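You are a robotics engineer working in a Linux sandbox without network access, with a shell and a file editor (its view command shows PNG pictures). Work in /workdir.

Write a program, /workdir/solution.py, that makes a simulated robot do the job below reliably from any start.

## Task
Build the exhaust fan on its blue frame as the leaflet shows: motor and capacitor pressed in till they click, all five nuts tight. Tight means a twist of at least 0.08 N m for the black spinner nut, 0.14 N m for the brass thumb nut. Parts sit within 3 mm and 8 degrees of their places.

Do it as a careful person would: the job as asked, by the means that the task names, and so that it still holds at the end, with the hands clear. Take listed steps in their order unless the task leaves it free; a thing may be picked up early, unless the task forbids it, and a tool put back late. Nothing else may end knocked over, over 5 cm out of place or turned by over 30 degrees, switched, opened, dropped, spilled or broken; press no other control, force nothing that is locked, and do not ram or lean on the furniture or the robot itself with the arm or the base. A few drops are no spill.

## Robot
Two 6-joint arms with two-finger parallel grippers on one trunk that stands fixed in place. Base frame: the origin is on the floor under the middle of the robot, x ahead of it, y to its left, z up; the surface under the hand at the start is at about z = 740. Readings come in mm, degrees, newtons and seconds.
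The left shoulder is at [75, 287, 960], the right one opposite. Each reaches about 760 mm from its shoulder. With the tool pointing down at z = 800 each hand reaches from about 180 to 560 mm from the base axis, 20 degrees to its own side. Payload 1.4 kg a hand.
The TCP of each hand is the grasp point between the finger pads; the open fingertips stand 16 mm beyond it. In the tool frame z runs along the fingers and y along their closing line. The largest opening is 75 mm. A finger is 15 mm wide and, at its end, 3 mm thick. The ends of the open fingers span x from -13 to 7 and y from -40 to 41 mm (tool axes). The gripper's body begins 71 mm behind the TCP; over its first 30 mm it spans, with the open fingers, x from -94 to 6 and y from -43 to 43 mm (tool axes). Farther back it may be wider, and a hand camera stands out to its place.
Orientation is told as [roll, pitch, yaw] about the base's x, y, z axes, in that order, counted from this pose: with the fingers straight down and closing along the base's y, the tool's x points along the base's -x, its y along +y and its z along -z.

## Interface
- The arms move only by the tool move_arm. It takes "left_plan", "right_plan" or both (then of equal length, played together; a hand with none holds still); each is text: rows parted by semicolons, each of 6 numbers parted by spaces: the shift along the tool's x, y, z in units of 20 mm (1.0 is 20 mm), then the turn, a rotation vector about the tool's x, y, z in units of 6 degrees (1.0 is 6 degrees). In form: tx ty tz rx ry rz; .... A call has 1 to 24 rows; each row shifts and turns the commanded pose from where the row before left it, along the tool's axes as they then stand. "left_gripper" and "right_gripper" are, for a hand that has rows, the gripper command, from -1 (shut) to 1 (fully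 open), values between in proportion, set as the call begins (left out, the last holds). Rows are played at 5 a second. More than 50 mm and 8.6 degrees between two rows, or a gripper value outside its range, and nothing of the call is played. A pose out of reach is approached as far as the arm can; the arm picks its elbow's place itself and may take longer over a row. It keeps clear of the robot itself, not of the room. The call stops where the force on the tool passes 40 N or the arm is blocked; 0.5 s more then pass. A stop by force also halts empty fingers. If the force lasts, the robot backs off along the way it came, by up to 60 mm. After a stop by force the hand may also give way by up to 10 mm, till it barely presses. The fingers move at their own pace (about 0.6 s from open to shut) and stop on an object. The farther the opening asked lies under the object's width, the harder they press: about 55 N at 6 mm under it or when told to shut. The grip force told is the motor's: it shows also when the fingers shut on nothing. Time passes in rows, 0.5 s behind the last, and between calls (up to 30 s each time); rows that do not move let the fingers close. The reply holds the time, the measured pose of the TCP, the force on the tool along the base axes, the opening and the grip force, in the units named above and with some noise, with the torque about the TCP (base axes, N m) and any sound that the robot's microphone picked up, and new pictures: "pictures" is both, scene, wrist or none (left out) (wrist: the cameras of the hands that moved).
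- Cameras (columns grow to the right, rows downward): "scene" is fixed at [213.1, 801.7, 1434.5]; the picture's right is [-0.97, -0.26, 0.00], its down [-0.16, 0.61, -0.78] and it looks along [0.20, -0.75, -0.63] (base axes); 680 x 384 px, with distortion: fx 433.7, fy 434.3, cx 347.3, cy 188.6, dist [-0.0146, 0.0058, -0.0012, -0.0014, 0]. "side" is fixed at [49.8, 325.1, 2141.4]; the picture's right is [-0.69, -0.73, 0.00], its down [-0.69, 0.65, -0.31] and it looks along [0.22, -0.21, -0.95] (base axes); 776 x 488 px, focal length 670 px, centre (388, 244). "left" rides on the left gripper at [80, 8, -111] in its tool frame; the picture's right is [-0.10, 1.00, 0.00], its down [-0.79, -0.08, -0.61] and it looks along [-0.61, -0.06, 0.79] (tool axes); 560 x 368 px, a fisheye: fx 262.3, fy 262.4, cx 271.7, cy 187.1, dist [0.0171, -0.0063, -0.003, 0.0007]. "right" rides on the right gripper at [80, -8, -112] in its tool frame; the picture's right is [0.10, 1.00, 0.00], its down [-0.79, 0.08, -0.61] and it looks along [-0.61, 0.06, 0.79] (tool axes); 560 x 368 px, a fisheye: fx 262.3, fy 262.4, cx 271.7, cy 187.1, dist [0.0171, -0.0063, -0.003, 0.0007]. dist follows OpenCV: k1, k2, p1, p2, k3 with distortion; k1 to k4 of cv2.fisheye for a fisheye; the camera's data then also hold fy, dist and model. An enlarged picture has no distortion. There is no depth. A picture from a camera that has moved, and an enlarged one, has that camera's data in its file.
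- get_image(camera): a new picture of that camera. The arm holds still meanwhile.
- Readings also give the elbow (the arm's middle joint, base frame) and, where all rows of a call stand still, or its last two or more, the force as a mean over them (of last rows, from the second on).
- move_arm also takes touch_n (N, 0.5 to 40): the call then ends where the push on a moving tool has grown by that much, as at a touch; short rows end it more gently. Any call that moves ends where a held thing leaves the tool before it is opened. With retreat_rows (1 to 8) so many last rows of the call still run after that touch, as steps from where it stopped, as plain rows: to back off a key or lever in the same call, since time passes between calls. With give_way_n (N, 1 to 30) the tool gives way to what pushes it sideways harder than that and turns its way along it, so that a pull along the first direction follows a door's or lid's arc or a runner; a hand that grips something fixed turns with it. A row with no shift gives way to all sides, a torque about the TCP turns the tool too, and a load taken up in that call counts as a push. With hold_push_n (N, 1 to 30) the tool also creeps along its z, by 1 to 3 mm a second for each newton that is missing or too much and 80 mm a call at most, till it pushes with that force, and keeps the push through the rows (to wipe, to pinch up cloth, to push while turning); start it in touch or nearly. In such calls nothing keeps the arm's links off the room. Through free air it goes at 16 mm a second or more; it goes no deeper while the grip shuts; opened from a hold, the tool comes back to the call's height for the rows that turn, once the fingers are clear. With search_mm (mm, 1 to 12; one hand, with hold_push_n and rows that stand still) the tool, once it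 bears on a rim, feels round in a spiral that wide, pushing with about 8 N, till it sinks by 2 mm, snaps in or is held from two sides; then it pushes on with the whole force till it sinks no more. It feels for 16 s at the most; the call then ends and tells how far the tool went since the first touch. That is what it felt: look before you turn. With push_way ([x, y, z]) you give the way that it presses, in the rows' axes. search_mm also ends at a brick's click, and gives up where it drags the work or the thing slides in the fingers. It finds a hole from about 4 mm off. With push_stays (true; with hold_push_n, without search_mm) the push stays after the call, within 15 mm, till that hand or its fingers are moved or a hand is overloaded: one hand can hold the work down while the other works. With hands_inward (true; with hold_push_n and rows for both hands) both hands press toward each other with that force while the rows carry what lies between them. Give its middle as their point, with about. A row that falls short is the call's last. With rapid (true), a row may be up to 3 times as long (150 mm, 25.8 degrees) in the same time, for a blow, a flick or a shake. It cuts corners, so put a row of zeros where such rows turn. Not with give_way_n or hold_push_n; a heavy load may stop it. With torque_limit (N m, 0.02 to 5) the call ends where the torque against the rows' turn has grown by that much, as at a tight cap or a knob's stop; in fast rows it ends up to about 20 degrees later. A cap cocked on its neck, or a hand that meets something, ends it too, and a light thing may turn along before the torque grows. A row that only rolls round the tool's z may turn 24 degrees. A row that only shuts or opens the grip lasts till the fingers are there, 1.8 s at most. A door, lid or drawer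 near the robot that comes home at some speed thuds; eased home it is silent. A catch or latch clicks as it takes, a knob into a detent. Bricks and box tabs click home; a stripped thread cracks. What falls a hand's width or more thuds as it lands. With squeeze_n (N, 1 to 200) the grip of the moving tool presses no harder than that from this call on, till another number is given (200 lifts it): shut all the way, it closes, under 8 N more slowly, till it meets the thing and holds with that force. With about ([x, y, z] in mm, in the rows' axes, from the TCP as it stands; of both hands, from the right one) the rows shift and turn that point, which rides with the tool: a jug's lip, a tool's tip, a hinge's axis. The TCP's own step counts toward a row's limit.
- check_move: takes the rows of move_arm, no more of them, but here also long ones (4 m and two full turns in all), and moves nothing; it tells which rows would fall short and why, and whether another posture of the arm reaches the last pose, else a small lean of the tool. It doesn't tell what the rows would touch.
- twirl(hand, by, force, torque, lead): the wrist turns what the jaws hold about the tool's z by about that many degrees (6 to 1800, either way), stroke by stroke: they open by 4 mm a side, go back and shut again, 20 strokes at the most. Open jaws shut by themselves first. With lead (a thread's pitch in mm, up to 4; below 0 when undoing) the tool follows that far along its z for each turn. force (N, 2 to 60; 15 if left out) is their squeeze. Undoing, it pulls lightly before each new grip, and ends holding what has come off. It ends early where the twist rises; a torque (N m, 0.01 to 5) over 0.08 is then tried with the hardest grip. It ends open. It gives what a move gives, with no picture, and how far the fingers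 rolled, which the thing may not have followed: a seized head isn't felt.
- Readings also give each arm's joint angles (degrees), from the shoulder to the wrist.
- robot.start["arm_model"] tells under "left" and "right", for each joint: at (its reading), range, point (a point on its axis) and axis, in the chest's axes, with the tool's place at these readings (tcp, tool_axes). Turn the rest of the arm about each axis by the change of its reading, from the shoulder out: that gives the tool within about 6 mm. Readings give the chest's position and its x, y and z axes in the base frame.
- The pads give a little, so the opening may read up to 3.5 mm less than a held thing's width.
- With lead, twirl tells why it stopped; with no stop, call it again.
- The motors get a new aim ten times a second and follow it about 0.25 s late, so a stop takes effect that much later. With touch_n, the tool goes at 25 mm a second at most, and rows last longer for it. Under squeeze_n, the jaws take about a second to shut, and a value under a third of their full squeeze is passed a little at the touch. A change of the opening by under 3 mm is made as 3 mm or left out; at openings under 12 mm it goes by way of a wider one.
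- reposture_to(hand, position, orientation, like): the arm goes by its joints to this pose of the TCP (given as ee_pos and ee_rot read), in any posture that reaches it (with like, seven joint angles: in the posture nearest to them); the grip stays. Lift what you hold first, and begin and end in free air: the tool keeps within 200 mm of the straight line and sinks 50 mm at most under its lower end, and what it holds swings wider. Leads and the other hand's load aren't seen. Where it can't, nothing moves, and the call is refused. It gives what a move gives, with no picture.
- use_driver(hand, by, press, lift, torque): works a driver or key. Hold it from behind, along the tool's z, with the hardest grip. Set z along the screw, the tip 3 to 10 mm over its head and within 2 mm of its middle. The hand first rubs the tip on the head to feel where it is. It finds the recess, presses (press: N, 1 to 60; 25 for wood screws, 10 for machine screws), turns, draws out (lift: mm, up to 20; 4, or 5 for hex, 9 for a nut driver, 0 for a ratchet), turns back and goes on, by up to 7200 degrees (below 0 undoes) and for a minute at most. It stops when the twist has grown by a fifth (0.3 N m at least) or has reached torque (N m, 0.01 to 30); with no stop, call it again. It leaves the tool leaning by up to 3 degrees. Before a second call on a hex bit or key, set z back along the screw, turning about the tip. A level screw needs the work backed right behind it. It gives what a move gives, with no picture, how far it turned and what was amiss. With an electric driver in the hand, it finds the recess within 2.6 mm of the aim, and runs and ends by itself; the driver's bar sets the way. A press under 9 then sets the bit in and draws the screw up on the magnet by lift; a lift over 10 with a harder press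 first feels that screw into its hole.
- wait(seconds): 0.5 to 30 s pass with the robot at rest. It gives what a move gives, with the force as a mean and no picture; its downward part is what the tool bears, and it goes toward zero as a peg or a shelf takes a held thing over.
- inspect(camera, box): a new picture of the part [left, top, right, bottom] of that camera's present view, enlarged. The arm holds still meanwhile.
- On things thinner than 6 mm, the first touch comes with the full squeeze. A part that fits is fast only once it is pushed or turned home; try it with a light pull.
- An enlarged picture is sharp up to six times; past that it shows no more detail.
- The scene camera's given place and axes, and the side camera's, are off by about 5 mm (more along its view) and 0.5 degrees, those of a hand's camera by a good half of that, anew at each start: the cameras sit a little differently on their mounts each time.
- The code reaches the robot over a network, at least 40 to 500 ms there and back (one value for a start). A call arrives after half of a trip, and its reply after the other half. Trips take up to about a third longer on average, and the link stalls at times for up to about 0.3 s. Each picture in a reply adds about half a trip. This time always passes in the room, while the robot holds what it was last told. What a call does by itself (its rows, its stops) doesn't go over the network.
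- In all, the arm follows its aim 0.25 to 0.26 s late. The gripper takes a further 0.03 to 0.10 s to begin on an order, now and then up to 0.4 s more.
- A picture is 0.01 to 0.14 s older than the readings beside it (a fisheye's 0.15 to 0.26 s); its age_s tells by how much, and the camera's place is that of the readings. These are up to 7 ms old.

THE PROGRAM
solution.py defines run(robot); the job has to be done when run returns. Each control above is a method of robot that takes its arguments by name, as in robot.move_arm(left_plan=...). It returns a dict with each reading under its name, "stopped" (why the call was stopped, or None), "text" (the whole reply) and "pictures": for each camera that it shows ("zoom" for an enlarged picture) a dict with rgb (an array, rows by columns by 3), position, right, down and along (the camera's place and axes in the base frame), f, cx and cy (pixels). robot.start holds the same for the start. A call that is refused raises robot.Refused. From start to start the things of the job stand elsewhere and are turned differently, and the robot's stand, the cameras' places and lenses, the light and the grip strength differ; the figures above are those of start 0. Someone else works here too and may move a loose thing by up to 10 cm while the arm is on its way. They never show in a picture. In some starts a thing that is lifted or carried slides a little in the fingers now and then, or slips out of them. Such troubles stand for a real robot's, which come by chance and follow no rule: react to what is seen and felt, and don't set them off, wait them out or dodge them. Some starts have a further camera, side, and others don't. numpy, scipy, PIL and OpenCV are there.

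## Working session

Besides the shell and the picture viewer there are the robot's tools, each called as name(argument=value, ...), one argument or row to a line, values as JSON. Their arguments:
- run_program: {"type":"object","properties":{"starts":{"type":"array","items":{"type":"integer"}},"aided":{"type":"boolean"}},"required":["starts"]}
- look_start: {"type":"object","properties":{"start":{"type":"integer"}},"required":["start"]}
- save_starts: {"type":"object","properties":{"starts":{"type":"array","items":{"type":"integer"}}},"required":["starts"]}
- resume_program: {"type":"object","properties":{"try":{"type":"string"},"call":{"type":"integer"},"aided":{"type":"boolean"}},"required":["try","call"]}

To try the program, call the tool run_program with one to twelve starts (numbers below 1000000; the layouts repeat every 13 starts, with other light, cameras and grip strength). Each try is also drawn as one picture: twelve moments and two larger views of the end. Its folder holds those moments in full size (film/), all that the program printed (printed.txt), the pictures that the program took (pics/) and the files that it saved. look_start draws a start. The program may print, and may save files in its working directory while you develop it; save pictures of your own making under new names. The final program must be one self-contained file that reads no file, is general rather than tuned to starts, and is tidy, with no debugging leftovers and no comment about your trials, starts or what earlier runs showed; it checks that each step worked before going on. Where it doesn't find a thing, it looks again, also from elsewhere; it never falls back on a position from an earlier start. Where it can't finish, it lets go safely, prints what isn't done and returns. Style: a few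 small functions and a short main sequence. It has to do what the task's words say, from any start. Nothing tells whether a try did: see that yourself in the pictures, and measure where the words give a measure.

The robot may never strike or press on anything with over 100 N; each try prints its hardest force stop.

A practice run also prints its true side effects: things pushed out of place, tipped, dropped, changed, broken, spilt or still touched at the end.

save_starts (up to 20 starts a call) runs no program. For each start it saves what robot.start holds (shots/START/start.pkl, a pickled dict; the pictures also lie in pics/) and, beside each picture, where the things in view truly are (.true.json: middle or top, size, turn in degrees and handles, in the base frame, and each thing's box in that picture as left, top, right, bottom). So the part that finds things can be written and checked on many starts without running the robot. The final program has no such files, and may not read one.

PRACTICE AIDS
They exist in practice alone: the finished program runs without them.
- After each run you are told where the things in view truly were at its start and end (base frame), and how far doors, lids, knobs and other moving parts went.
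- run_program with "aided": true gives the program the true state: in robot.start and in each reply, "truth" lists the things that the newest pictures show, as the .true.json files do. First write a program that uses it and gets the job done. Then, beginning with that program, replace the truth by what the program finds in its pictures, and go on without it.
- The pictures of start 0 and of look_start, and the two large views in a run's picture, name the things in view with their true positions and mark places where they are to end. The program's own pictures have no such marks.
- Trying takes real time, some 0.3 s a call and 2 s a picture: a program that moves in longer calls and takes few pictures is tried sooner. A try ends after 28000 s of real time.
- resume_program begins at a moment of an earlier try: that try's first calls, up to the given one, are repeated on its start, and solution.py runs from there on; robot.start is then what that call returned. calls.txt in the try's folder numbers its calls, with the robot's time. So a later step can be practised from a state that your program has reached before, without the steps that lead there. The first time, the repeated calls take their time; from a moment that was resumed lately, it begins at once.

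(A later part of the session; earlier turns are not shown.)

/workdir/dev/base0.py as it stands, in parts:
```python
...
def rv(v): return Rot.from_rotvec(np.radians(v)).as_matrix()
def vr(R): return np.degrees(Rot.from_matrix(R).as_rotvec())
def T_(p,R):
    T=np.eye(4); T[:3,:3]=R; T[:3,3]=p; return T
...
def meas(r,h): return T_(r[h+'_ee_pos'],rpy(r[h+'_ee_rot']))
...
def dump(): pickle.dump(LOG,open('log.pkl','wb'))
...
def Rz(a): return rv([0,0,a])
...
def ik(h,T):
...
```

View /workdir/v/m.png

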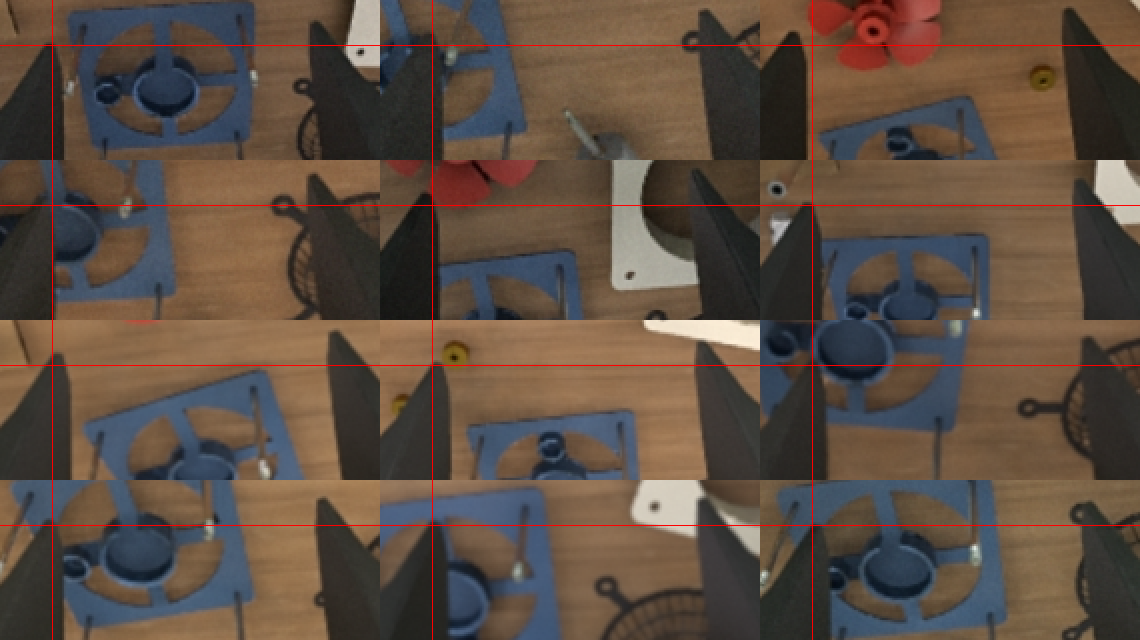

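run_program(
  starts=[0,1,10],
  aided=true,
)

```text
start 0: the program ran to its end; ended at 242 s after 108 calls; force stops 0; side effects: none; picture: runs/006_start0/film.png
truly, at the start (base frame, mm): blue exhaust fan frame middle [466.0, 63.0, 791.0], turned -93.0 degrees; yellow shaft collar middle [451.0, -110.0, 746.0], turned -125.0 degrees; small red rotor middle [282.0, 52.0, 755.0], turned -121.0 degrees; cream duct ring middle [375.0, 307.0, 756.0], turned -96.0 degrees; small black guard middle [557.0, 255.0, 759.0], turned 178.0 degrees; long spacer middle [368.0, -85.0, 786.0], turned 90.0 degrees; long spacer middle [368.0, -135.0, 786.0], turned 90.0 degrees; long spacer middle [368.0, -185.0, 786.0], turned 90.0 degrees; long spacer middle [368.0, -235.0, 786.0], turned 90.0 degrees; small grey motor middle [569.0, -94.0, 762.0], turned -175.0 degrees; small round capacitor middle [447.0, -293.0, 750.0], turned -71.0 degrees; black spinner nut middle [346.0, -288.0, 749.0], turned -7.0 degrees; brass thumb nut middle [238.0, -323.0, 747.0], turned 77.0 degrees; brass thumb nut middle [490.0, -210.0, 747.0], turned 107.0 degrees; brass thumb nut middle [286.0, -319.0, 747.0], turned -39.0 degrees; brass thumb nut middle [213.0, -138.0, 747.0], turned -171.0 degrees
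truly, at the end (base frame, mm): blue exhaust fan frame middle [466.0, 63.0, 791.0], turned -93.0 degrees; yellow shaft collar middle [451.0, -110.0, 746.0], turned -125.0 degrees; small red rotor middle [282.0, 52.0, 755.0], turned -121.0 degrees; cream duct ring middle [375.0, 307.0, 756.0], turned -96.0 degrees; small black guard middle [557.0, 255.0, 759.0], turned 178.0 degrees; long spacer middle [368.0, -85.0, 786.0], turned 90.0 degrees; long spacer middle [368.0, -135.0, 786.0], turned 90.0 degrees; long spacer middle [368.0, -185.0, 786.0], turned 90.0 degrees; long spacer middle [368.0, -235.0, 786.0], turned 90.0 degrees; small grey motor middle [569.0, -94.0, 762.0], turned -175.0 degrees; small round capacitor middle [447.0, -293.0, 750.0], turned -71.0 degrees; black spinner nut middle [346.0, -288.0, 749.0], turned -7.0 degrees; brass thumb nut middle [238.0, -323.0, 747.0], turned 77.0 degrees; brass thumb nut middle [490.0, -210.0, 747.0], turned 107.0 degrees; brass thumb nut middle [286.0, -319.0, 747.0], turned -39.0 degrees; brass thumb nut middle [213.0, -138.0, 747.0], turned -171.0 degrees
5090356812), 0, np.float64(384.7019413752719), np.float64(185.42368005955802)]
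2.00 times; it has an f, cx and cy of its own (560, 560, 3) [np.float64(308.5614583071951), np.float64(54.93017885291509), np.float64(487.41369962495395), np.float64(233.78242017067396)]
2.21 times; it has an f, cx and cy of its own (560, 560, 3) [np.float64(265.39099062382115), 0, np.float64(440.50747494246593), np.float64(157.34363268231425)]
1.66 times; it has an f, cx and cy of its own (560, 560, 3) [np.float64(301.9793717032212), 0, np.float64(486.8675231426), np.float64(167.37594730111488)]
2.62 times; it has an f, cx and cy of its own (560, 560, 3) [np.float64(233.68793649468023), np.float64(68.5581150589554), np.float64(415.8232747540558), np.float64(250.69345331833094)]
1.97 times; it has an f, cx and cy of its own (560, 560, 3) [np.float64(141.48622036644068), 0, np.float64(358.8023602710391), np.float64(210.54258706442653)]
1.66 times; it has an f, cx and cy of its own (560, 560, 3) [np.float64(61.663923638968214), 0, np.float64(255.20299040256154), np.float64(180.82214746372225)]
2.16 times; it has an f, cx and cy of its own (560, 560, 3) [np.float64(183.8752164015305), np.float64(30.50852226060728), np.float64(396.0100459824169), np.float64(242.64335184149365)]
1.88 times; it has an f, cx and cy of its own (560, 560, 3) [np.float64(213.27766843693695), 0, np.float64(430.7037428481746), np.float64(190.30050386162304)]
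2.22 times; it has an f, cx and cy of its own (560, 560, 3) [np.float64(160.45311637957062), np.float64(46.55518562136368), np.float64(374.9375221707594), np.float64(261.03959141255245)]
2.23 times; it has an f, cx and cy of its own (560, 560, 3) [np.float64(168.91391511742833), np.float64(41.58629691448891), np.float64(380.52551496046306), np.float64(253.19789675752367)]
2.37 times; it has an f, cx and cy of its own (560, 560, 3) [np.float64(173.3744687763932), np.float64(14.656089488445417), np.float64(365.4504847036196), np.float64(206.73210541567187)]
1.85 times; it has an f, cx and cy of its own (560, 560, 3) [np.float64(128.02979301368345), 0, np.float64(355.2701759483403), np.float64(200.86147117607726)]
2.53 times; it has an f, cx and cy of its own (560, 560, 3) [np.float64(207.89020269661114), np.float64(39.405291134134686), np.float64(393.3815521978016), np.float64(224.89664063532518)]
1.71 times; it has an f, cx and cy of its own (560, 560, 3) [np.float64(120.19712331308676), 0, np.float64(362.48088436113085), np.float64(186.22867982849502)]

start 1: the program ran to its end; ended at 277 s after 106 calls; force stops 0; side effects: none; picture: runs/006_start1/film.png
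truly, at the start (base frame, mm): blue exhaust fan frame middle [456.0, 104.0, 791.0], turned -90.0 degrees; yellow shaft collar middle [309.0, 25.0, 746.0], turned 176.0 degrees; small red rotor middle [286.0, 116.0, 755.0], turned -6.0 degrees; cream duct ring middle [307.0, 321.0, 756.0], turned -90.0 degrees; small black guard middle [508.0, 404.0, 759.0], turned -166.0 degrees; long spacer middle [351.0, -54.0, 786.0], turned 92.0 degrees; long spacer middle [352.0, -104.0, 786.0], turned 92.0 degrees; long spacer middle [354.0, -154.0, 786.0], turned 92.0 degrees; long spacer middle [356.0, -204.0, 786.0], turned 92.0 degrees; small grey motor middle [540.0, 235.0, 762.0], turned -67.0 degrees; small round capacitor middle [556.0, -180.0, 750.0], turned -55.0 degrees; black spinner nut middle [471.0, -207.0, 749.0], turned -49.0 degrees; brass thumb nut middle [434.0, -47.0, 747.0], turned -143.0 degrees; brass thumb nut middle [584.0, 146.0, 747.0], turned 83.0 degrees; brass thumb nut middle [482.0, -99.0, 747.0], turned -166.0 degrees; brass thumb nut middle [631.0, -108.0, 747.0], turned -42.0 degrees
truly, at the end (base frame, mm): blue exhaust fan frame middle [456.0, 104.0, 791.0], turned -90.0 degrees; yellow shaft collar middle [309.0, 25.0, 746.0], turned 176.0 degrees; small red rotor middle [286.0, 116.0, 755.0], turned -6.0 degrees; cream duct ring middle [307.0, 321.0, 756.0], turned -90.0 degrees; small black guard middle [508.0, 404.0, 759.0], turned -166.0 degrees; long spacer middle [351.0, -54.0, 786.0], turned 92.0 degrees; long spacer middle [352.0, -104.0, 786.0], turned 92.0 degrees; long spacer middle [354.0, -154.0, 786.0], turned 92.0 degrees; long spacer middle [356.0, -204.0, 786.0], turned 92.0 degrees; small grey motor middle [540.0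, 235.0, 762.0], turned -67.0 degrees; small round capacitor middle [556.0, -180.0, 750.0], turned -55.0 degrees; black spinner nut middle [471.0, -207.0, 749.0], turned -49.0 degrees; brass thumb nut middle [434.0, -47.0, 747.0], turned -143.0 degrees; brass thumb nut middle [584.0, 146.0, 747.0], turned 83.0 degrees; brass thumb nut middle [482.0, -99.0, 747.0], turned -166.0 degrees; brass thumb nut middle [631.0, -108.0, 747.0], turned -42.0 degrees
9508043047949), np.float64(214.34415066737893)]
2.34 times; it has an f, cx and cy of its own (560, 560, 3) [np.float64(193.80309472593837), 0, np.float64(381.0831197320743), np.float64(184.22969619682954)]
1.99 times; it has an f, cx and cy of its own (560, 560, 3) [np.float64(307.9850497284894), np.float64(52.28607963867182), np.float64(487.3321150871888), np.float64(231.63314499737123)]
1.63 times; it has an f, cx and cy of its own (560, 560, 3) [np.float64(304.3811930140945), 0, np.float64(489.6392252551424), np.float64(170.7855182116904)]
2.60 times; it has an f, cx and cy of its own (560, 560, 3) [np.float64(233.62447302534045), np.float64(67.72265129780061), np.float64(415.95928087998436), np.float64(250.0574591524445)]
1.96 times; it has an f, cx and cy of its own (560, 560, 3) [np.float64(141.93455309496989), 0, np.float64(359.2748752710235), np.float64(207.41070735340725)]
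1.67 times; it has an f, cx and cy of its own (560, 560, 3) [np.float64(62.885616716274455), 0, np.float64(256.25730960635855), np.float64(179.34073578485425)]
2.17 times; it has an f, cx and cy of its own (560, 560, 3) [np.float64(184.43702740714906), np.float64(29.783438922882993), np.float64(396.8871856469105), np.float64(242.23359716264443)]
1.88 times; it has an f, cx and cy of its own (560, 560, 3) [np.float64(214.35333932474825), 0, np.float64(431.82442420083646), np.float64(189.60351074251764)]
2.21 times; it has an f, cx and cy of its own (560, 560, 3) [np.float64(160.44720589622176), np.float64(44.33420776240804), np.float64(375.21771566113017), np.float64(259.10471752731644)]
2.23 times; it has an f, cx and cy of its own (560, 560, 3) [np.float64(170.17689807797444), np.float64(40.01665981885367), np.float64(382.9277316789555), np.float64(252.76749341983475)]
2.35 times; it has an f, cx and cy of its own (560, 560, 3) [np.float64(173.94763123069174), np.float64(13.439377293058257), np.float64(366.86389004449893), np.float64(206.3556361068654)]
2.55 times; it has an f, cx and cy of its own (560, 560, 3) [np.float64(202.87231887015477), np.float64(39.45664805494661), np.float64(388.5728431160113), np.float64(225.15717230080318)]
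1.73 times; it has an f, cx and cy of its own (560, 560, 3) [np.float64(122.65919903885299), 0, np.float64(363.68184395858555), np.float64(182.47204869141456)]
2.37 times; it has an f, cx and cy of its own (560, 560, 3) [np.float64(182.69709495923667), np.float64(42.11706608007614), np.float64(383.169718932936), np.float64(242.58969005377548)]

start 10: the program ran to its end; ended at 227 s after 100 calls; force stops 0; side effects: none; picture: runs/006_start10/film.png
truly, at the start (base frame, mm): blue exhaust fan frame middle [447.0, 184.0, 791.0], turned 4.0 degrees; yellow shaft collar middle [267.0, 264.0, 746.0], turned -94.0 degrees; small red rotor middle [237.0, 156.0, 755.0], turned 112.0 degrees; cream duct ring middle [322.0, 415.0, 756.0], turned -17.0 degrees; small black guard middle [520.0, 365.0, 759.0], turned -95.0 degrees; long spacer middle [382.0, 22.0, 786.0], turned 88.0 degrees; long spacer middle [381.0, -28.0, 786.0], turned 88.0 degrees; long spacer middle [379.0, -78.0, 786.0], turned 88.0 degrees; long spacer middle [378.0, -128.0, 786.0], turned 88.0 degrees; small grey motor middle [463.0, -58.0, 762.0], turned 151.0 degrees; small round capacitor middle [578.0, -94.0, 750.0], turned -124.0 degrees; black spinner nut middle [393.0, -225.0, 749.0], turned 43.0 degrees; brass thumb nut middle [318.0, 285.0, 747.0], turned -98.0 degrees; brass thumb nut middle [504.0, -179.0, 747.0], turned 57.0 degrees; brass thumb nut middle [262.0, -224.0, 747.0], turned -155.0 degrees; brass thumb nut middle [342.0, 30.0, 755.0], turned -104.0 degrees
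truly, at the end (base frame, mm): blue exhaust fan frame middle [447.0, 184.0, 791.0], turned 4.0 degrees; yellow shaft collar middle [267.0, 264.0, 746.0], turned -94.0 degrees; small red rotor middle [237.0, 156.0, 755.0], turned 112.0 degrees; cream duct ring middle [322.0, 415.0, 756.0], turned -17.0 degrees; small black guard middle [520.0, 365.0, 759.0], turned -95.0 degrees; long spacer middle [382.0, 22.0, 786.0], turned 88.0 degrees; long spacer middle [381.0, -28.0, 786.0], turned 88.0 degrees; long spacer middle [379.0, -78.0, 786.0], turned 88.0 degrees; long spacer middle [378.0, -128.0, 786.0], turned 88.0 degrees; small grey motor middle [463.0, -58.0, 762.0], turned 151.0 degrees; small round capacitor middle [578.0, -94.0, 750.0], turned -124.0 degrees; black spinner nut middle [393.0, -225.0, 749.0], turned 43.0 degrees; brass thumb nut middle [318.0, 285.0, 747.0], turned -98.0 degrees; brass thumb nut middle [504.0, -179.0, 747.0], turned 57.0 degrees; brass thumb nut middle [262.0, -224.0, 747.0], turned -155.0 degrees; brass thumb nut middle [342.0, 30.0, 755.0], turned -104.0 degrees
oat64(185.4395046431208)]
1.63 times; it has an f, cx and cy of its own (560, 560, 3) [np.float64(304.274382978561), 0, np.float64(489.82642236906315), np.float64(172.79194900632098)]
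2.58 times; it has an f, cx and cy of its own (560, 560, 3) [np.float64(234.43909232488164), np.float64(68.98723499602451), np.float64(417.8411611942923), np.float64(252.38930386543515)]
1.95 times; it has an f, cx and cy of its own (560, 560, 3) [np.float64(140.1291924012699), 0, np.float64(359.14414005141816), np.float64(208.59043661738053)]
1.65 times; it has an f, cx and cy of its own (560, 560, 3) [np.float64(60.83184110298842), 0, np.float64(254.9190011694677), np.float64(182.00118825953757)]
1.86 times; it has an f, cx and cy of its own (560, 560, 3) [np.float64(212.59917883404), 0, np.float64(431.03782810817984), np.float64(192.512882784672)]
2.20 times; it has an f, cx and cy of its own (560, 560, 3) [np.float64(159.20989519136566), np.float64(45.96333255910467), np.float64(375.76189103878454), np.float64(262.51532840652357)]
2.34 times; it has an f, cx and cy of its own (560, 560, 3) [np.float64(172.40298989676694), np.float64(14.222476556013419), np.float64(366.0773667114553), np.float64(207.8968533707018)]
2.54 times; it has an f, cx and cy of its own (560, 560, 3) [np.float64(200.73961094360607), np.float64(40.635136623365), np.float64(387.1149006057574), np.float64(227.0104262855163)]
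1.72 times; it has an f, cx and cy of its own (560, 560, 3) [np.float64(121.17151605499032), 0, np.float64(363.67896889006875), np.float64(186.67385183530914)]
2.16 times; it has an f, cx and cy of its own (560, 560, 3) [np.float64(254.71118709996506), np.float64(2.6369554264650503), np.float64(434.8878763854501), np.float64(182.81364471195008)]
2.03 times; it has an f, cx and cy of its own (560, 560, 3) [np.float64(70.03116291763192), np.float64(47.085237657900024), np.float64(260.9893900593081), np.float64(238.04346479957624)]
2.51 times; it has an f, cx and cy of its own (560, 560, 3) [np.float64(244.8184655036897), np.float64(55.52217848076714), np.float64(426.6664940864084), np.float64(237.37020706348585)]
2.44 times; it has an f, cx and cy of its own (560, 560, 3) [np.float64(166.76050174916273), np.float64(14.513155801671033), np.float64(352.72994158690676), np.float64(200.48259563941502)]
3.15 times; it has an f, cx and cy of its own (560, 560, 3) [np.float64(167.06104569479413), np.float64(67.11701644888615), np.float64(326.57584230321555), np.float64(226.63181305730757)]
```

```bash
cd /workdir; ls runs; tail -2 runs/*/calls.txt | tail -12
```

```text
002_start0
003_start0
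004_start0
005_start0
006_start0
006_start1
006_start10tail: option used in invalid context -- 2
```

```bash
cd /workdir; cat > dev/trk0.py <<'EOF'
import pickle, numpy as np, cv2
from base0 import *
def camT(c):
    R=np.array([c['right'],c['down'],c['along']]).T; U,_,V=np.linalg.svd(R); return T_(c['position'],U@V)
def ap(T,P): return P@T[:3,:3].T+T[:3,3]
def proj(c,P): return np.c_[c['cx']+c['f']*P[:,0]/P[:,2],c['cy']+c['f']*P[:,1]/P[:,2]]
def arc(r,z,c=(0,0),a0=0,a1=360,n=40):
    a=np.radians(a0+(a1-a0)*(np.arange(n)+.5)/n); return np.c_[c[0]+r*np.cos(a),c[1]+r*np.sin(a),a*0+z,-np.sin(a),np.cos(a),a*0]
def line(a,b,n=10):
    a=np.array(a,float);b=np.array(b,float); s=(np.arange(n)[:,None]+.5)/n; return np.c_[a+(b-a)*s,np.tile((b-a)/np.linalg.norm(b-a),(n,1))]
def turned(E,a): return np.c_[E[:,:3]@Rz(a).T,E[:,3:]@Rz(a).T]
def limbs(x,y,r,z0,z1,eye,n=6):
    d=eye[:2]-[x,y]; a=np.arctan2(d[1],d[0]); g=np.arccos(min(1,r/np.hypot(*d))); out=[]
    for s in(-1,1):
        p=[x+r*np.cos(a+s*g),y+r*np.sin(a+s*g)]; out.append(line(p+[z0],p+[z1],n))
    return np.vstack(out)
def hidden(P,eye,solids,plate=None):
    d=eye-P; d/=np.linalg.norm(d,axis=1)[:,None]; H=np.zeros(len(P),bool); dz=np.where(abs(d[:,2])<1e-6,1e-6,d[:,2])
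    for x,y,ri,ro,z0,z1 in solids:
        ta=(z0+.1-P[:,2])/dz; tb=(z1-.1-P[:,2])/dz; t0=np.maximum(np.minimum(ta,tb),.6); t1=np.maximum(ta,tb)
        o=P[:,:2]-[x,y]; tm=np.clip(-(o*d[:,:2]).sum(1)/((d[:,:2]**2).sum(1)+1e-9),t0,np.maximum(t0,t1))
        r=lambda t:np.linalg.norm(o+d[:,:2]*t[:,None],axis=1)
        H|=(t1>t0)&(r(tm)<ro-.15)&(np.maximum(r(t0),r(t1))>ri+.15*(ri>0))
    if plate is not None:
        f,z0,z1=plate
        for z in(z0+.35*(z1-z0),z1-.1):
            t=(z-P[:,2])/dz; H|=(t>.3)&f(P[:,:2]+d[:,:2]*t[:,None])
    return H
YCC=np.array([[.3,.55,.15],[1.2,-1.2,0],[.6,.6,-1.2]],np.float32)
def prep(rgb,s=1.0): return cv2.GaussianBlur(rgb.astype(np.float32)@YCC.T,(0,0),s)
def responses(img,uv,n,reach):
    k=np.arange(-reach-1,reach+2,dtype=np.float32); t=n[:,::-1]*[1,-1]; S=0
    for o in(-1.5,0,1.5):
        p=(uv+o*t)[:,None]+k[None,:,None]*n[:,None]
        S=S+cv2.remap(img,p[...,0].astype(np.float32),p[...,1].astype(np.float32),cv2.INTER_LINEAR,borderMode=cv2.BORDER_REPLICATE)/3
    g=np.linalg.norm(S[:,2:]-S[:,:-2],axis=2)
    return g,S[:,1:-1,0]
def match(img,uv,n,reach,sig):
    g,Y=responses(img,uv,n,reach); k=np.arange(-reach,reach+1)
    pk=(g[:,1:-1]>=g[:,:-2])&(g[:,1:-1]>g[:,2:]); s=np.minimum(g/(Y+25),.25)[:,1:-1]*pk*np.exp(-.5*(k[1:-1]/sig)**2)
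    j=s.argmax(1)+1; i=np.arange(len(j)); a,b,c=g[i,j-1],g[i,j],g[i,j+1]
    off=k[j]+np.clip(.5*(a-c)/(a-2*b+c-1e-6),-.5,.5); st=(g/(Y+25))[i,j]*pk[i,j-1]
    return off,np.clip((st-.03)/.1,0,1)
def setup(c,X,model,p,mask=None):
    eye=np.linalg.inv(X)[:3,3]; E,sol,plate=model(p,eye); P=ap(X,E[:,:3]); uv=proj(c,P); t=proj(c,P+.1*E[:,3:]@X[:3,:3].T)-uv
    t/=np.linalg.norm(t,axis=1)[:,None]; n=t[:,::-1]*[1,-1]; H,W=c['rgb'].shape[:2]
    v=~hidden(E[:,:3],eye,sol,plate)&(uv>4).all(1)&(uv<[W-5,H-5]).all(1)
    if mask is not None: v[v]&=~mask[uv[v,1].astype(int),uv[v,0].astype(int)]
    return E,P,uv,n,v
def jac(c,P,n,o):
    g=c['f']/P[:,2:]*np.c_[n,-(n*P[:,:2]).sum(1)/P[:,2]]; return np.c_[g,np.cross(P-o,g)*np.pi/180]
def bump(X,d):
    Y=X.copy(); Y[:3,:3]=rv(d[3:])@X[:3,:3]; Y[:3,3]+=d[:3]; return Y
def track(c,img,X,model,p,mask=None,sched=(14,10,7,5,3,2,2,2),prior=np.ones(6)*1e-3):
    for sig in sched:
        E,P,uv,n,v=setup(c,X,model,p,mask); off,w=match(img,uv[v],n[v],int(2*sig)+2,sig); J=jac(c,P[v],n[v],X[:3,3]); d=np.zeros(6)
        for s in(sig,sig/2,sig/4,sig/4):
            r=off-J@d; W=w/(1+(r/s)**2)**2; d=np.linalg.solve(J.T@(J*W[:,None])+np.diag(prior),J.T@(W*off))
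        X=bump(X,d)
    r=off-J@d
    return X,(w*(abs(r)<1)).mean(),np.sqrt((W*r*r).sum()/W.sum())
def shift_search(c,img,X,model,p,mask,reach=50,step=3):
    E,P,uv,n,v=setup(c,X,model,p,mask); uv=uv[v][::2]; n=n[v][::2]; b=cv2.GaussianBlur(img,(0,0),step*.7)
    gx=cv2.Sobel(b,-1,1,0)/8/(b[...,:1]+25); gy=cv2.Sobel(b,-1,0,1)/8/(b[...,:1]+25)
    s=np.arange(-reach,reach+1,step); D=np.stack(np.meshgrid(s,s),-1).reshape(-1,2); q=(uv[None]+D[:,None]).astype(np.float32)
    a=cv2.remap(gx,q[...,0],q[...,1],0); bb=cv2.remap(gy,q[...,0],q[...,1],0)
    sc=np.minimum(np.linalg.norm(a*n[None,:,:1]+bb*n[None,:,1:],axis=2),.04)-.7*np.minimum(np.linalg.norm(a*n[None,:,1:]-bb*n[None,:,:1],axis=2),.04)
    d=D[sc.sum(1).argmax()]; Y=X.copy(); Y[:2,3]+=d*X[2,3]/c['f']; return Y
def draw(c,X,model,p,mask=None,sc=1):
    im=cv2.resize(c['rgb'][...,::-1],None,fx=sc,fy=sc,interpolation=cv2.INTER_CUBIC).copy(); E,P,uv,n,v=setup(c,X,model,p,mask)
    for u in uv[v]: cv2.circle(im,tuple((((u+.5)*sc-.5)*16).astype(int)),12,(0,255,0),-1,cv2.LINE_AA,4)
    return im
def dark(c):
    r=cv2.GaussianBlur(c['rgb'].astype(np.float32),(0,0),2); m=((r.max(2)-r.min(2))<.2*r.max(2)+2)&(r.max(2)<80)
    m=cv2.morphologyEx(m.astype(np.uint8),cv2.MORPH_OPEN,np.ones((11,11))); return cv2.dilate(m,np.ones((13,13)))>0
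def refine_params(views,model,p,keys,iters=4,prior=np.ones(6)*1e-3):
    for it in range(iters):
        A=np.eye(len(keys))*1e-2; B=np.zeros(len(keys)); qs=[]
        for V in views:
            c,img,mask=V['c'],V['img'],V['mask']; sig=3 if it<2 else 2
            V['X'],q,rms=track(c,img,V['X'],model,p,mask,(3,2,2),prior); X=V['X']; qs.append((q,rms))
            E,P,uv,n,v=setup(c,X,model,p,mask); off,w=match(img,uv[v],n[v],8,sig*1.5); J=jac(c,P[v],n[v],X[:3,3]); eye=np.linalg.inv(X)[:3,3]
            K=np.array([((proj(c,ap(X,model({**p,k:p[k]+.01},eye)[0][:,:3]))-uv)*n).sum(1)[v]/.01 for k in keys]).T
            W=w/(1+(off/sig)**2)**2; H=np.linalg.inv(J.T@(J*W[:,None])+np.diag(prior)); JK=J.T@(K*W[:,None])
            A+=K.T@(K*W[:,None])-JK.T@H@JK; B+=K.T@(W*off)-JK.T@H@(J.T@(W*off))
        d=np.linalg.solve(A,B)
        for k,x in zip(keys,d): p[k]=round(float(p[k]+x),2)
        print(np.mean(qs,0).round(2),p)
    return p
FP=dict(t=4,Rw=60,sw=7,sw2=13,ro=29,ri=26,h=20,cx=46,cro=13.5,cri=11,ch=18,s=66,sr=3,top=101,half=80)
def frame(p,eye):
    E=[]
    for z in(0,p['t']):
        for k in range(4):
            w0=p['sw2'] if k==0 else p['sw']; w1=p['sw2'] if k==3 else p['sw']
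            E.append(turned(np.vstack([line([p['half'],-70,z],[p['half'],70,z],24),arc(p['Rw'],z,a0=18,a1=72,n=12),line([34,w0,z],[55,w0,z],5),line([w1,34,z],[w1,55,z],5)]),90*k))
    E+=[arc(p['ro'],p['h'],a0=-65,a1=245),arc(p['ri'],p['h'],a0=-65,a1=245),arc(p['cro'],p['ch'],(p['cx'],0),n=20),arc(p['cri'],p['ch'],(p['cx'],0),n=20)]
    sol=[(0,0,p['ri'],p['ro'],0,p['h']),(p['cx'],0,p['cri'],p['cro'],0,p['ch'])]
    for sx in(-1,1):
        for sy in(-1,1):
            x,y=sx*p['s'],sy*p['s']; E+=[limbs(x,y,p['sr'],89,99,eye),limbs(x,y,3,6,20,eye,4),arc(p['sr']-.6,p['top'],(x,y),n=8)]; sol.append((x,y,0,3,0,p['top']))
    f=lambda q:(abs(q).max(1)<80)&((np.hypot(*q.T)>p['Rw'])|(abs(q).min(1)<p['sw'])|((q[:,0]>0)&(abs(q[:,1])<p['sw2'])))
    return np.vstack(E),sol,(f,0,p['t'])
def load_views(run):
    L=pickle.load(open(f'runs/{run}/log.pkl','rb')); out=[]
    for i,(n,k,cmd,r) in enumerate(L):
        if n=='move_arm': last=r
        if n=='inspect':
            c=r['pictures']['zoom']; out.append(dict(c=c,h=k['camera'],r=last,cmd=cmd,truth=r.get('truth'),img=prep(c['rgb']),mask=dark(c)))
    return out
EOF
cat > /tmp/a.py <<'EOF'
import sys; sys.path.insert(0,'dev')
from trk0 import *
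np.set_printoptions(precision=2,suppress=True,linewidth=200)
V=load_views('006_start0'); F=T_([466,63,740],Rz(-93)); p=dict(FP); ims=[]
for v in V:
    c=v['c']; X=np.linalg.inv(camT(c))@F; X=shift_search(c,v['img'],X,frame,p,v['mask'],60,4); X,q,rms=track(c,v['img'],X,frame,p,v['mask'],(20,14,14,10,7,5,3,2,2,2)); v['X']=X; v['q']=q
print(np.array([v['q'] for v in V]))
G=[v for v in V if v['q']>.3]
p=refine_params(G,frame,p,[k for k in p if k!='half'],6)
cv2.imwrite('v/m.png',np.hstack([draw(v['c'],v['X'],frame,p,v['mask'],1.3) for v in G[:2]]))
EOF
time python3 /tmp/a.py
```

```text
[0.55 0.61 0.48 0.55 0.63 0.56 0.49 0.53 0.51 0.46 0.53 0.51 0.58 0.57 0.53 0.51 0.47 0.48 0.55 0.51 0.49 0.56 0.52 0.53 0.4  0.56 0.64 0.51 0.44 0.47 0.51 0.5  0.53 0.46 0.48 0.47 0.45 0.43 0.45
 0.49 0.48 0.5  0.53 0.5 ]
[0.51 0.23] {'t': 2.5, 'Rw': 60.39, 'sw': 7.01, 'sw2': 12.63, 'ro': 29.55, 'ri': 25.63, 'h': 18.13, 'cx': 46.45, 'cro': 13.64, 'cri': 11.0, 'ch': 16.27, 's': 65.97, 'sr': 2.84, 'top': 99.02, 'half': 80}
[0.59 0.24] {'t': 1.16, 'Rw': 60.74, 'sw': 6.99, 'sw2': 12.46, 'ro': 29.61, 'ri': 25.48, 'h': 16.7, 'cx': 46.95, 'cro': 13.7, 'cri': 11.0, 'ch': 14.83, 's': 65.95, 'sr': 2.79, 'top': 97.17, 'half': 80}
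[0.64 0.24] {'t': 0.56, 'Rw': 60.85, 'sw': 7.01, 'sw2': 12.47, 'ro': 29.63, 'ri': 25.38, 'h': 16.1, 'cx': 47.24, 'cro': 13.69, 'cri': 11.0, 'ch': 14.23, 's': 65.94, 'sr': 2.67, 'top': 96.3, 'half': 80}
[0.66 0.22] {'t': 0.25, 'Rw': 60.97, 'sw': 7.04, 'sw2': 12.5, 'ro': 29.63, 'ri': 25.33, 'h': 15.83, 'cx': 47.56, 'cro': 13.65, 'cri': 10.96, 'ch': 13.99, 's': 65.93, 'sr': 2.59, 'top': 95.91, 'half': 80}
[0.68 0.19] {'t': 0.04, 'Rw': 61.14, 'sw': 7.06, 'sw2': 12.49, 'ro': 29.61, 'ri': 25.3, 'h': 15.7, 'cx': 47.9, 'cro': 13.62, 'cri': 10.9, 'ch': 13.93, 's': 65.92, 'sr': 2.55, 'top': 95.77, 'half': 80}
[0.69 0.18] {'t': 0.01, 'Rw': 61.3, 'sw': 7.06, 'sw2': 12.48, 'ro': 29.61, 'ri': 25.28, 'h': 15.68, 'cx': 48.26, 'cro': 13.58, 'cri': 10.85, 'ch': 13.96, 's': 65.92, 'sr': 2.52, 'top': 95.76, 'half': 80}
real	0m20.298s
user	0m18.608s
sys	0m0.911s
```

View /workdir/v/m.png

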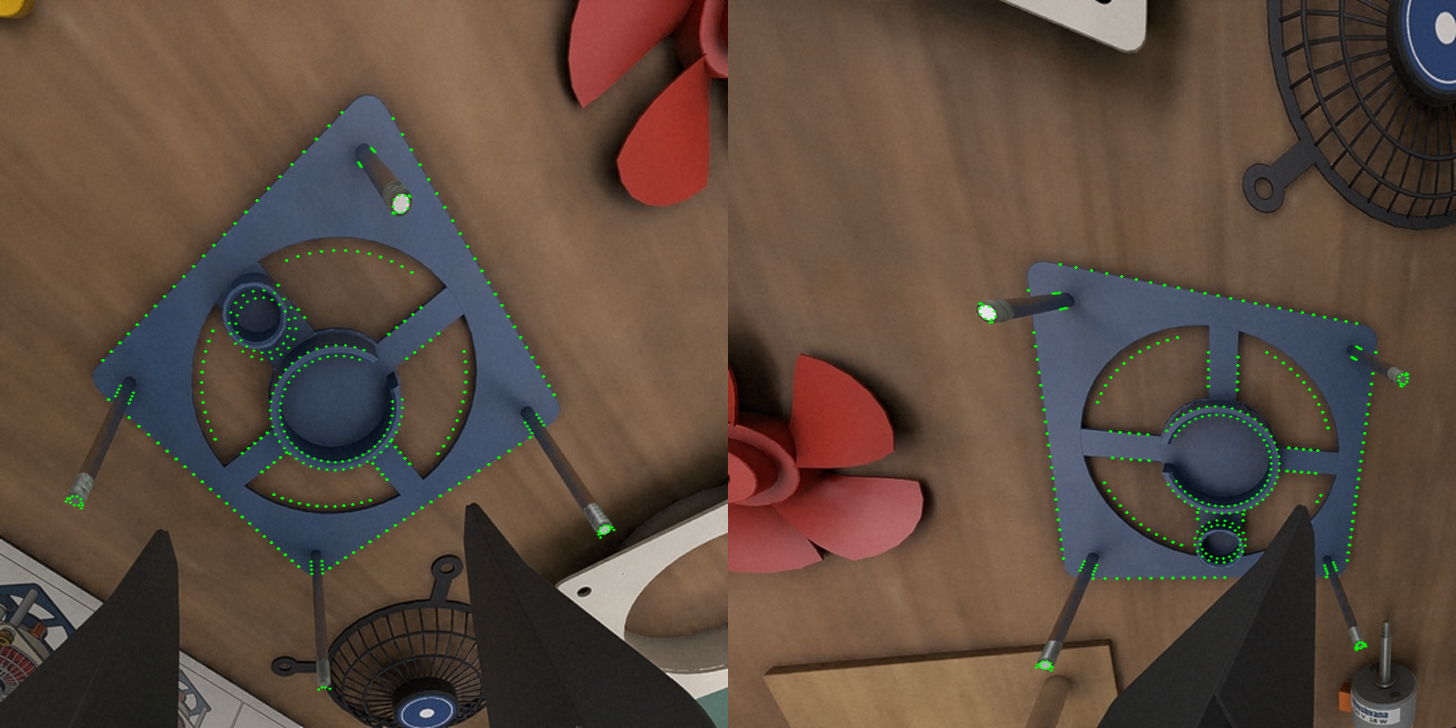

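```bash
cd /workdir; python3 - <<'EOF'
s=open('dev/trk0.py').read()
s=s.replace("FP=dict(t=4,Rw=60,sw=7,sw2=13,ro=29,ri=26,h=20,cx=46,cro=13.5,cri=11,ch=18,s=66,sr=3,top=101,half=80)","FP=dict(t=5,Rw=66,sw=7,sw2=12.5,ro=29.6,ri=25.3,h=20.7,cx=52,cro=13.5,cri=10.5,ch=19,s=66,sr=3,tr=2.5,top=101,half=80)")
s=s.replace("for z in(0,p['t']):","for z in(p['t'],):").replace("arc(p['sr']-.6,","arc(p['tr'],").replace("sol.append((x,y,0,3,0,p['top']))","sol.append((x,y,0,2.6,0,p['top']))")
open('dev/trk0.py','w').write(s)
EOF
cat > /tmp/a.py <<'EOF'
import sys; sys.path.insert(0,'dev')
from trk0 import *
np.set_printoptions(precision=2,suppress=True,linewidth=200)
out={}
p=dict(FP)
for run,F in (('006_start0',T_([466,63,740],Rz(-93))),('006_start1',T_([456,104,740],Rz(-90))),('006_start10',T_([447,184,740],Rz(4)))):
    V=load_views(run)
    for v in V:
        c=v['c']; X=np.linalg.inv(camT(c))@F; X=shift_search(c,v['img'],X,frame,p,v['mask'],80,4); X,q,rms=track(c,v['img'],X,frame,p,v['mask'],(20,14,14,10,7,5,3,2,2,2)); v['X']=X; v['q']=q
    print(np.array([v['q'] for v in V]))
    G=[v for v in V if v['q']>.5]
    p=refine_params(G,frame,p,[k for k in p if k not in('half','t')],2)
    out[run]=(F,[dict(h=v['h'],X=v['X'],C=camT(v['c']),M=meas(v['r'],v['h']),cmd=v['cmd'][v['h']],Fo=v['r'][v['h']+'_ft_force']) for v in G])
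pickle.dump(out,open('v/cal.pkl','wb'))
cv2.imwrite('v/m.png',np.hstack([draw(v['c'],v['X'],frame,p,v['mask'],1.2) for v in G[:2]]))
F,D=out['006_start0']
for d in D:
    Ct=F@np.linalg.inv(d['X']); Tt=Ct@np.linalg.inv(d['C'])@d['M']; M=d['M']
    print(d['h'][0],ik(d['h'],M).round(0),'dp',(Tt[:3,3]-M[:3,3]).round(1),'drot',vr(Tt[:3,:3]@M[:3,:3].T).round(1),'dq',(ik(d['h'],Tt)-ik(d['h'],M)).round(1) if ik(d['h'],Tt) is not None else None)
EOF
time python3 /tmp/a.py
```

```text
[0.84 0.83 0.82 0.85 0.9  0.83 0.81 0.84 0.76 0.79 0.84 0.79 0.78 0.77 0.81 0.83 0.83 0.85 0.85 0.84 0.86 0.84 0.84 0.85 0.74 0.83 0.87 0.82 0.8  0.79 0.86 0.84 0.85 0.76 0.82 0.81 0.8  0.72 0.79
 0.78 0.78 0.81 0.72 0.81]
[0.81 0.22] {'t': 5, 'Rw': 65.83, 'sw': 7.06, 'sw2': 12.39, 'ro': 29.61, 'ri': 25.38, 'h': 20.48, 'cx': 52.62, 'cro': 12.91, 'cri': 10.49, 'ch': 18.63, 's': 65.96, 'sr': 2.89, 'tr': 2.38, 'top': 100.33, 'half': 80}
[0.86 0.2 ] {'t': 5, 'Rw': 65.82, 'sw': 7.07, 'sw2': 12.43, 'ro': 29.62, 'ri': 25.41, 'h': 20.42, 'cx': 52.82, 'cro': 12.86, 'cri': 10.37, 'ch': 18.52, 's': 65.95, 'sr': 2.87, 'tr': 2.4, 'top': 100.16, 'half': 80}
[0.87 0.86 0.89 0.92 0.93 0.86 0.89 0.87 0.82 0.87 0.88 0.84 0.85 0.86 0.85 0.88 0.91 0.86 0.89 0.9  0.92 0.9  0.9  0.89 0.89 0.9  0.86 0.91 0.88 0.86 0.84 0.93 0.92 0.82 0.87 0.9  0.9  0.79 0.86
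 0.86 0.85 0.76 0.88 0.86]
[0.87 0.2 ] {'t': 5, 'Rw': 65.82, 'sw': 7.07, 'sw2': 12.5, 'ro': 29.6, 'ri': 25.43, 'h': 20.42, 'cx': 52.9, 'cro': 12.87, 'cri': 10.35, 'ch': 18.46, 's': 65.95, 'sr': 2.87, 'tr': 2.44, 'top': 100.06, 'half': 80}
[0.87 0.2 ] {'t': 5, 'Rw': 65.82, 'sw': 7.07, 'sw2': 12.53, 'ro': 29.6, 'ri': 25.44, 'h': 20.43, 'cx': 52.91, 'cro': 12.88, 'cri': 10.35, 'ch': 18.46, 's': 65.95, 'sr': 2.87, 'tr': 2.48, 'top': 100.02, 'half': 80}
[0.87 0.9  0.87 0.8  0.85 0.85 0.82 0.85 0.86 0.87 0.92 0.78 0.9  0.87 0.84 0.82 0.91 0.81 0.88 0.89 0.79 0.8  0.83 0.86 0.91 0.9  0.8  0.83 0.79 0.85 0.85 0.71 0.82 0.82 0.76 0.85 0.78 0.8  0.83
 0.85 0.87 0.83 0.85 0.79]
[0.84 0.21] {'t': 5, 'Rw': 65.73, 'sw': 7.11, 'sw2': 12.38, 'ro': 29.63, 'ri': 25.47, 'h': 20.5, 'cx': 52.75, 'cro': 12.78, 'cri': 10.2, 'ch': 18.57, 's': 65.92, 'sr': 2.84, 'tr': 2.39, 'top': 100.13, 'half': 80}
[0.84 0.21] {'t': 5, 'Rw': 65.72, 'sw': 7.11, 'sw2': 12.34, 'ro': 29.63, 'ri': 25.48, 'h': 20.53, 'cx': 52.71, 'cro': 12.72, 'cri': 10.19, 'ch': 18.58, 's': 65.92, 'sr': 2.84, 'tr': 2.33, 'top': 100.21, 'half': 80}
l [-31.  54.  42.  84.   4. -83.] dp [-2.   1.1 -0.2] drot [1.7 0.5 0.2] dq [-0.4  1.5 -2.9  2.7  1.2 -0.6]
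l [-34.  57.  37.  76.  19.  42.] dp [-1.1  7.2  1.2] drot [1.4 0.6 0.5] dq [ 0.4  0.5 -0.9  1.7  0.8  0. ]
l [-33.  30.  63.  78.  -4.  69.] dp [-0.5  6.7 -0.6] drot [1.7 0.7 0.4] dq [ 0.3  0.6 -0.8  1.7  1.   0.1]
l [-24.  25.  75.  55.  -0.  66.] dp [-3.1  5.  -2.2] drot [1.1 1.2 0.1] dq [ 0.3  0.3 -0.4  1.6  0.4  0.3]
l [-35.  49.  46.  76.  19.  48.] dp [-0.7  6.   1.8] drot [1.3 0.6 0.3] dq [ 0.3  0.5 -1.   1.7  0.8  0.1]
l [-24.  21.  96.  38.  -7. -95.] dp [-3.7  1.3 -4. ] drot [1.7 1.3 0.4] dq [-0.5  0.5 -0.9  2.2  1.3 -0.4]
l [-43.  21.  82.  55.  12.  58.] dp [-0.4  9.  -1.9] drot [1.5 0.5 0.5] dq [ 0.6 -0.1  0.5  0.9  0.7  0.3]
l [-43.  14.  99.  51.  -8.  21.] dp [-0.6 10.2 -2.6] drot [2.3 0.3 0.2] dq [0.4 0.1 0.3 1.4 1.4 0.6]
l [-41.  -6. 123.  35.  20. -77.] dp [-4.1  4.8 -5.3] drot [1.8 0.6 0.3] dq [-0.4  0.2  0.4  1.1  1.2 -0.2]
l [-57.  15. 109.  48.  22.  48.] dp [ 2.5 10.5  0.8] drot [ 1.8 -0.1  0.6] dq [ 0.9 -0.2  0.4  1.   1.   0.5]
l [-40.  31.  79.  51.  -4.  -7.] dp [-2.7  8.4 -3.1] drot [2.  0.3 0.3] dq [ 0.1 -0.2  0.7  1.   1.4  0.2]
l [-37.  13.  95.  56.  13. -61.] dp [-4.4  2.6 -2.9] drot [1.7 0.5 0.1] dq [-0.6  0.3  0.1  1.2  1.2 -0.4]
l [-38.  57.  22.  82.  13.  65.] dp [-1.4  9.4 -3.6] drot [1.4 0.9 0.7] dq [ 0.6 -1.1  3.  -0.2  0.6  0.1]
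l [-54.  10. 100.  45.  25. -63.] dp [-2.6  6.9 -7. ] drot [2.2 0.  0.4] dq [-0.3  0.3  0.9  0.8  1.5 -0.2]
l [-25.  30.  74.  83.  -1. -57.] dp [-0.8  2.2  1.9] drot [1.6 0.2 0.4] dq [-0.3  0.5 -1.2  1.6  1.3 -0.8]
l [-11.  14. 104.  48. -19. -63.] dp [-4.3  0.4 -1. ] drot [1.3 1.4 0.2] dq [-0.5  0.2 -0.6  1.9  1.2 -0.5]
l [-57.  41.  51.  79.  26. -96.] dp [-2.4  3.3 -5.8] drot [ 2.3 -0.2  0.2] dq [-0.6  1.  -0.5  1.6  1.5 -0.6]
l [-50.  32.  76.  55.  23. -77.] dp [-4.1  4.3 -6.5] drot [2.3 0.1 0.4] dq [-0.6  0.6  0.2  1.3  1.6 -0.6]
l [-15.  34.  78.  63.  -6. -61.] dp [-3.   1.5  1.1] drot [1.4 1.1 0.5] dq [-0.3  0.4 -1.1  2.1  1.1 -0.7]
l [  -5.   -3.  130.   36.  -29. -100.] dp [-2.4  0.  -1.1] drot [0.9 1.6 0.3] dq [-0.4  0.3 -0.8  1.9  0.9 -0.5]
l [-38.  -3. 109.  59.   9.  65.] dp [-0.4  7.9 -0.5] drot [1.4 0.5 0.6] dq [0.8 0.1 0.  1.1 0.7 0.4]
l [-16.  32.  81.  53.  -0. -19.] dp [-5.8  2.4  0.5] drot [1.2 1.  0.3] dq [-0.3 -0.2  0.   1.5  1.  -0.3]
r [ 34.  35.  61.  79.  10. -17.] dp [-2.4 -4.6 -5.4] drot [-1.2  0.9 -1.2] dq [-0.2  0.1  1.2 -0.  -0.5  0.9]
r [28. 32. 76. 62.  9. 78.] dp [-1.3  0.9 -5.9] drot [-0.7  1.3 -0.9] dq [ 0.2  1.1 -0.5  0.7 -0.2  1.2]
r [44. 15. 95. 56. -9. 27.] dp [-0.8 -4.3 -7.9] drot [-0.7  1.2 -1.3] dq [-0.6  0.8  0.7  0.1  0.2  0.9]
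r [ 55.  64.  24.  81. -22. -25.] dp [ 2.7 -8.6 -7.6] drot [-0.9  0.6 -1.4] dq [-0.8 -0.7  3.2 -1.2 -0.1  0.6]
r [36. 37. 68. 41. -1. 91.] dp [ 0.5  0.2 -9.8] drot [-0.8  1.4 -0.6] dq [ 0.   1.6 -1.2  1.2 -0.2  0.7]
r [ 39.  26.  86.  44.  -1. -47.] dp [ 0.6 -7.7 -9.4] drot [-1.   1.3 -1.4] dq [-0.8  1.   0.3  0.3 -0.3  0.6]
r [40. 10. 94. 57. 12. -3.] dp [-1.  -5.  -7.5] drot [-1.3  1.1 -1.1] dq [-0.4  0.5  0.9  0.2 -0.5  0.6]
r [44. 21. 85. 55. -7. 86.] dp [ 1.  -2.  -7.5] drot [-0.7  1.1 -1.1] dq [-0.3  1.  -0.1  0.5 -0.   0.9]
r [33. 31. 70. 80. -3. 52.] dp [-1.3 -0.5 -5.3] drot [-0.7  0.6 -1.2] dq [ 0.   0.4  0.7 -0.2 -0.2  1.3]
r [ 29.   7. 104.  56.  15. 114.] dp [ 1.   1.1 -6.1] drot [-0.8  1.2 -0.9] dq [ 0.3  1.2 -0.4  0.3 -0.4  1.2]
r [ 40.   9. 104.  56. -11.  85.] dp [ 0.7 -1.6 -6.5] drot [-0.4  1.  -1.3] dq [-0.3  1.   0.1  0.1  0.1  1. ]
r [ 30.   7. 124.  25.  21.  66.] dp [-1.   0.5 -6.2] drot [-0.8  1.5 -0.9] dq [ 0.3  1.2 -0.2  0.4 -0.4  1.2]
r [ 46.  29.  83.  45.  -3. -19.] dp [ 0.3 -6.6 -8.7] drot [-1.1  1.2 -1.3] dq [-0.6  0.9  0.4  0.4 -0.1  0.7]
r [ 50.   8. 113.  34.   8. -41.] dp [ 2.  -7.8 -8.7] drot [-1.5  1.  -1.4] dq [-0.9  1.1  0.3  0.4 -0.4  0.4]
r [37. 44. 58. 70.  5. 41.] dp [-2.5 -1.9 -6.2] drot [-1.   1.2 -0.9] dq [-0.   0.7  0.2  0.5 -0.2  0.9]
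r [ 29.  11. 125.  -5.  24. -59.] dp [  1.2  -3.3 -11.8] drot [-0.8  1.9 -0.8] dq [-0.4  1.8 -0.6  0.7 -0.1  0.5]
r [40. 36. 75. 53.  8. 83.] dp [ 1.6 -2.3 -7.3] drot [-0.9  1.2 -1.1] dq [-0.3  1.2 -0.6  0.8 -0.2  0.9]
r [ 34.  48.  51.  70.   9. -74.] dp [-0.2 -6.3 -7.8] drot [-1.2  1.1 -1.2] dq [-0.4  1.  -0.2  0.6 -0.5  0.7]
r [ 53.  16. 101.  36. -17.  22.] dp [  0.9  -5.7 -10. ] drot [-1.   1.1 -0.9] dq [-0.7  1.   0.6  0.   0.1  0.4]
r [ 52.  31.  82.  46. -26. 114.] dp [ 2.1 -1.1 -9.1] drot [-0.7  0.8 -0.6] dq [-0.3  1.4 -0.6  0.3  0.1  0.4]
r [ 58.  15. 106.  39. -24.  62.] dp [ 1.3 -4.7 -9.9] drot [-0.9  0.8 -1.2] dq [-0.5  1.1  0.5 -0.1 -0.   0.7]
r [39. 30. 85. 33.  2. 36.] dp [-0.5 -3.9 -9. ] drot [-0.9  1.4 -1.1] dq [-0.3  1.  -0.   0.7 -0.3  0.8]
real	0m31.523s
user	0m28.871s
sys	0m2.315s
```

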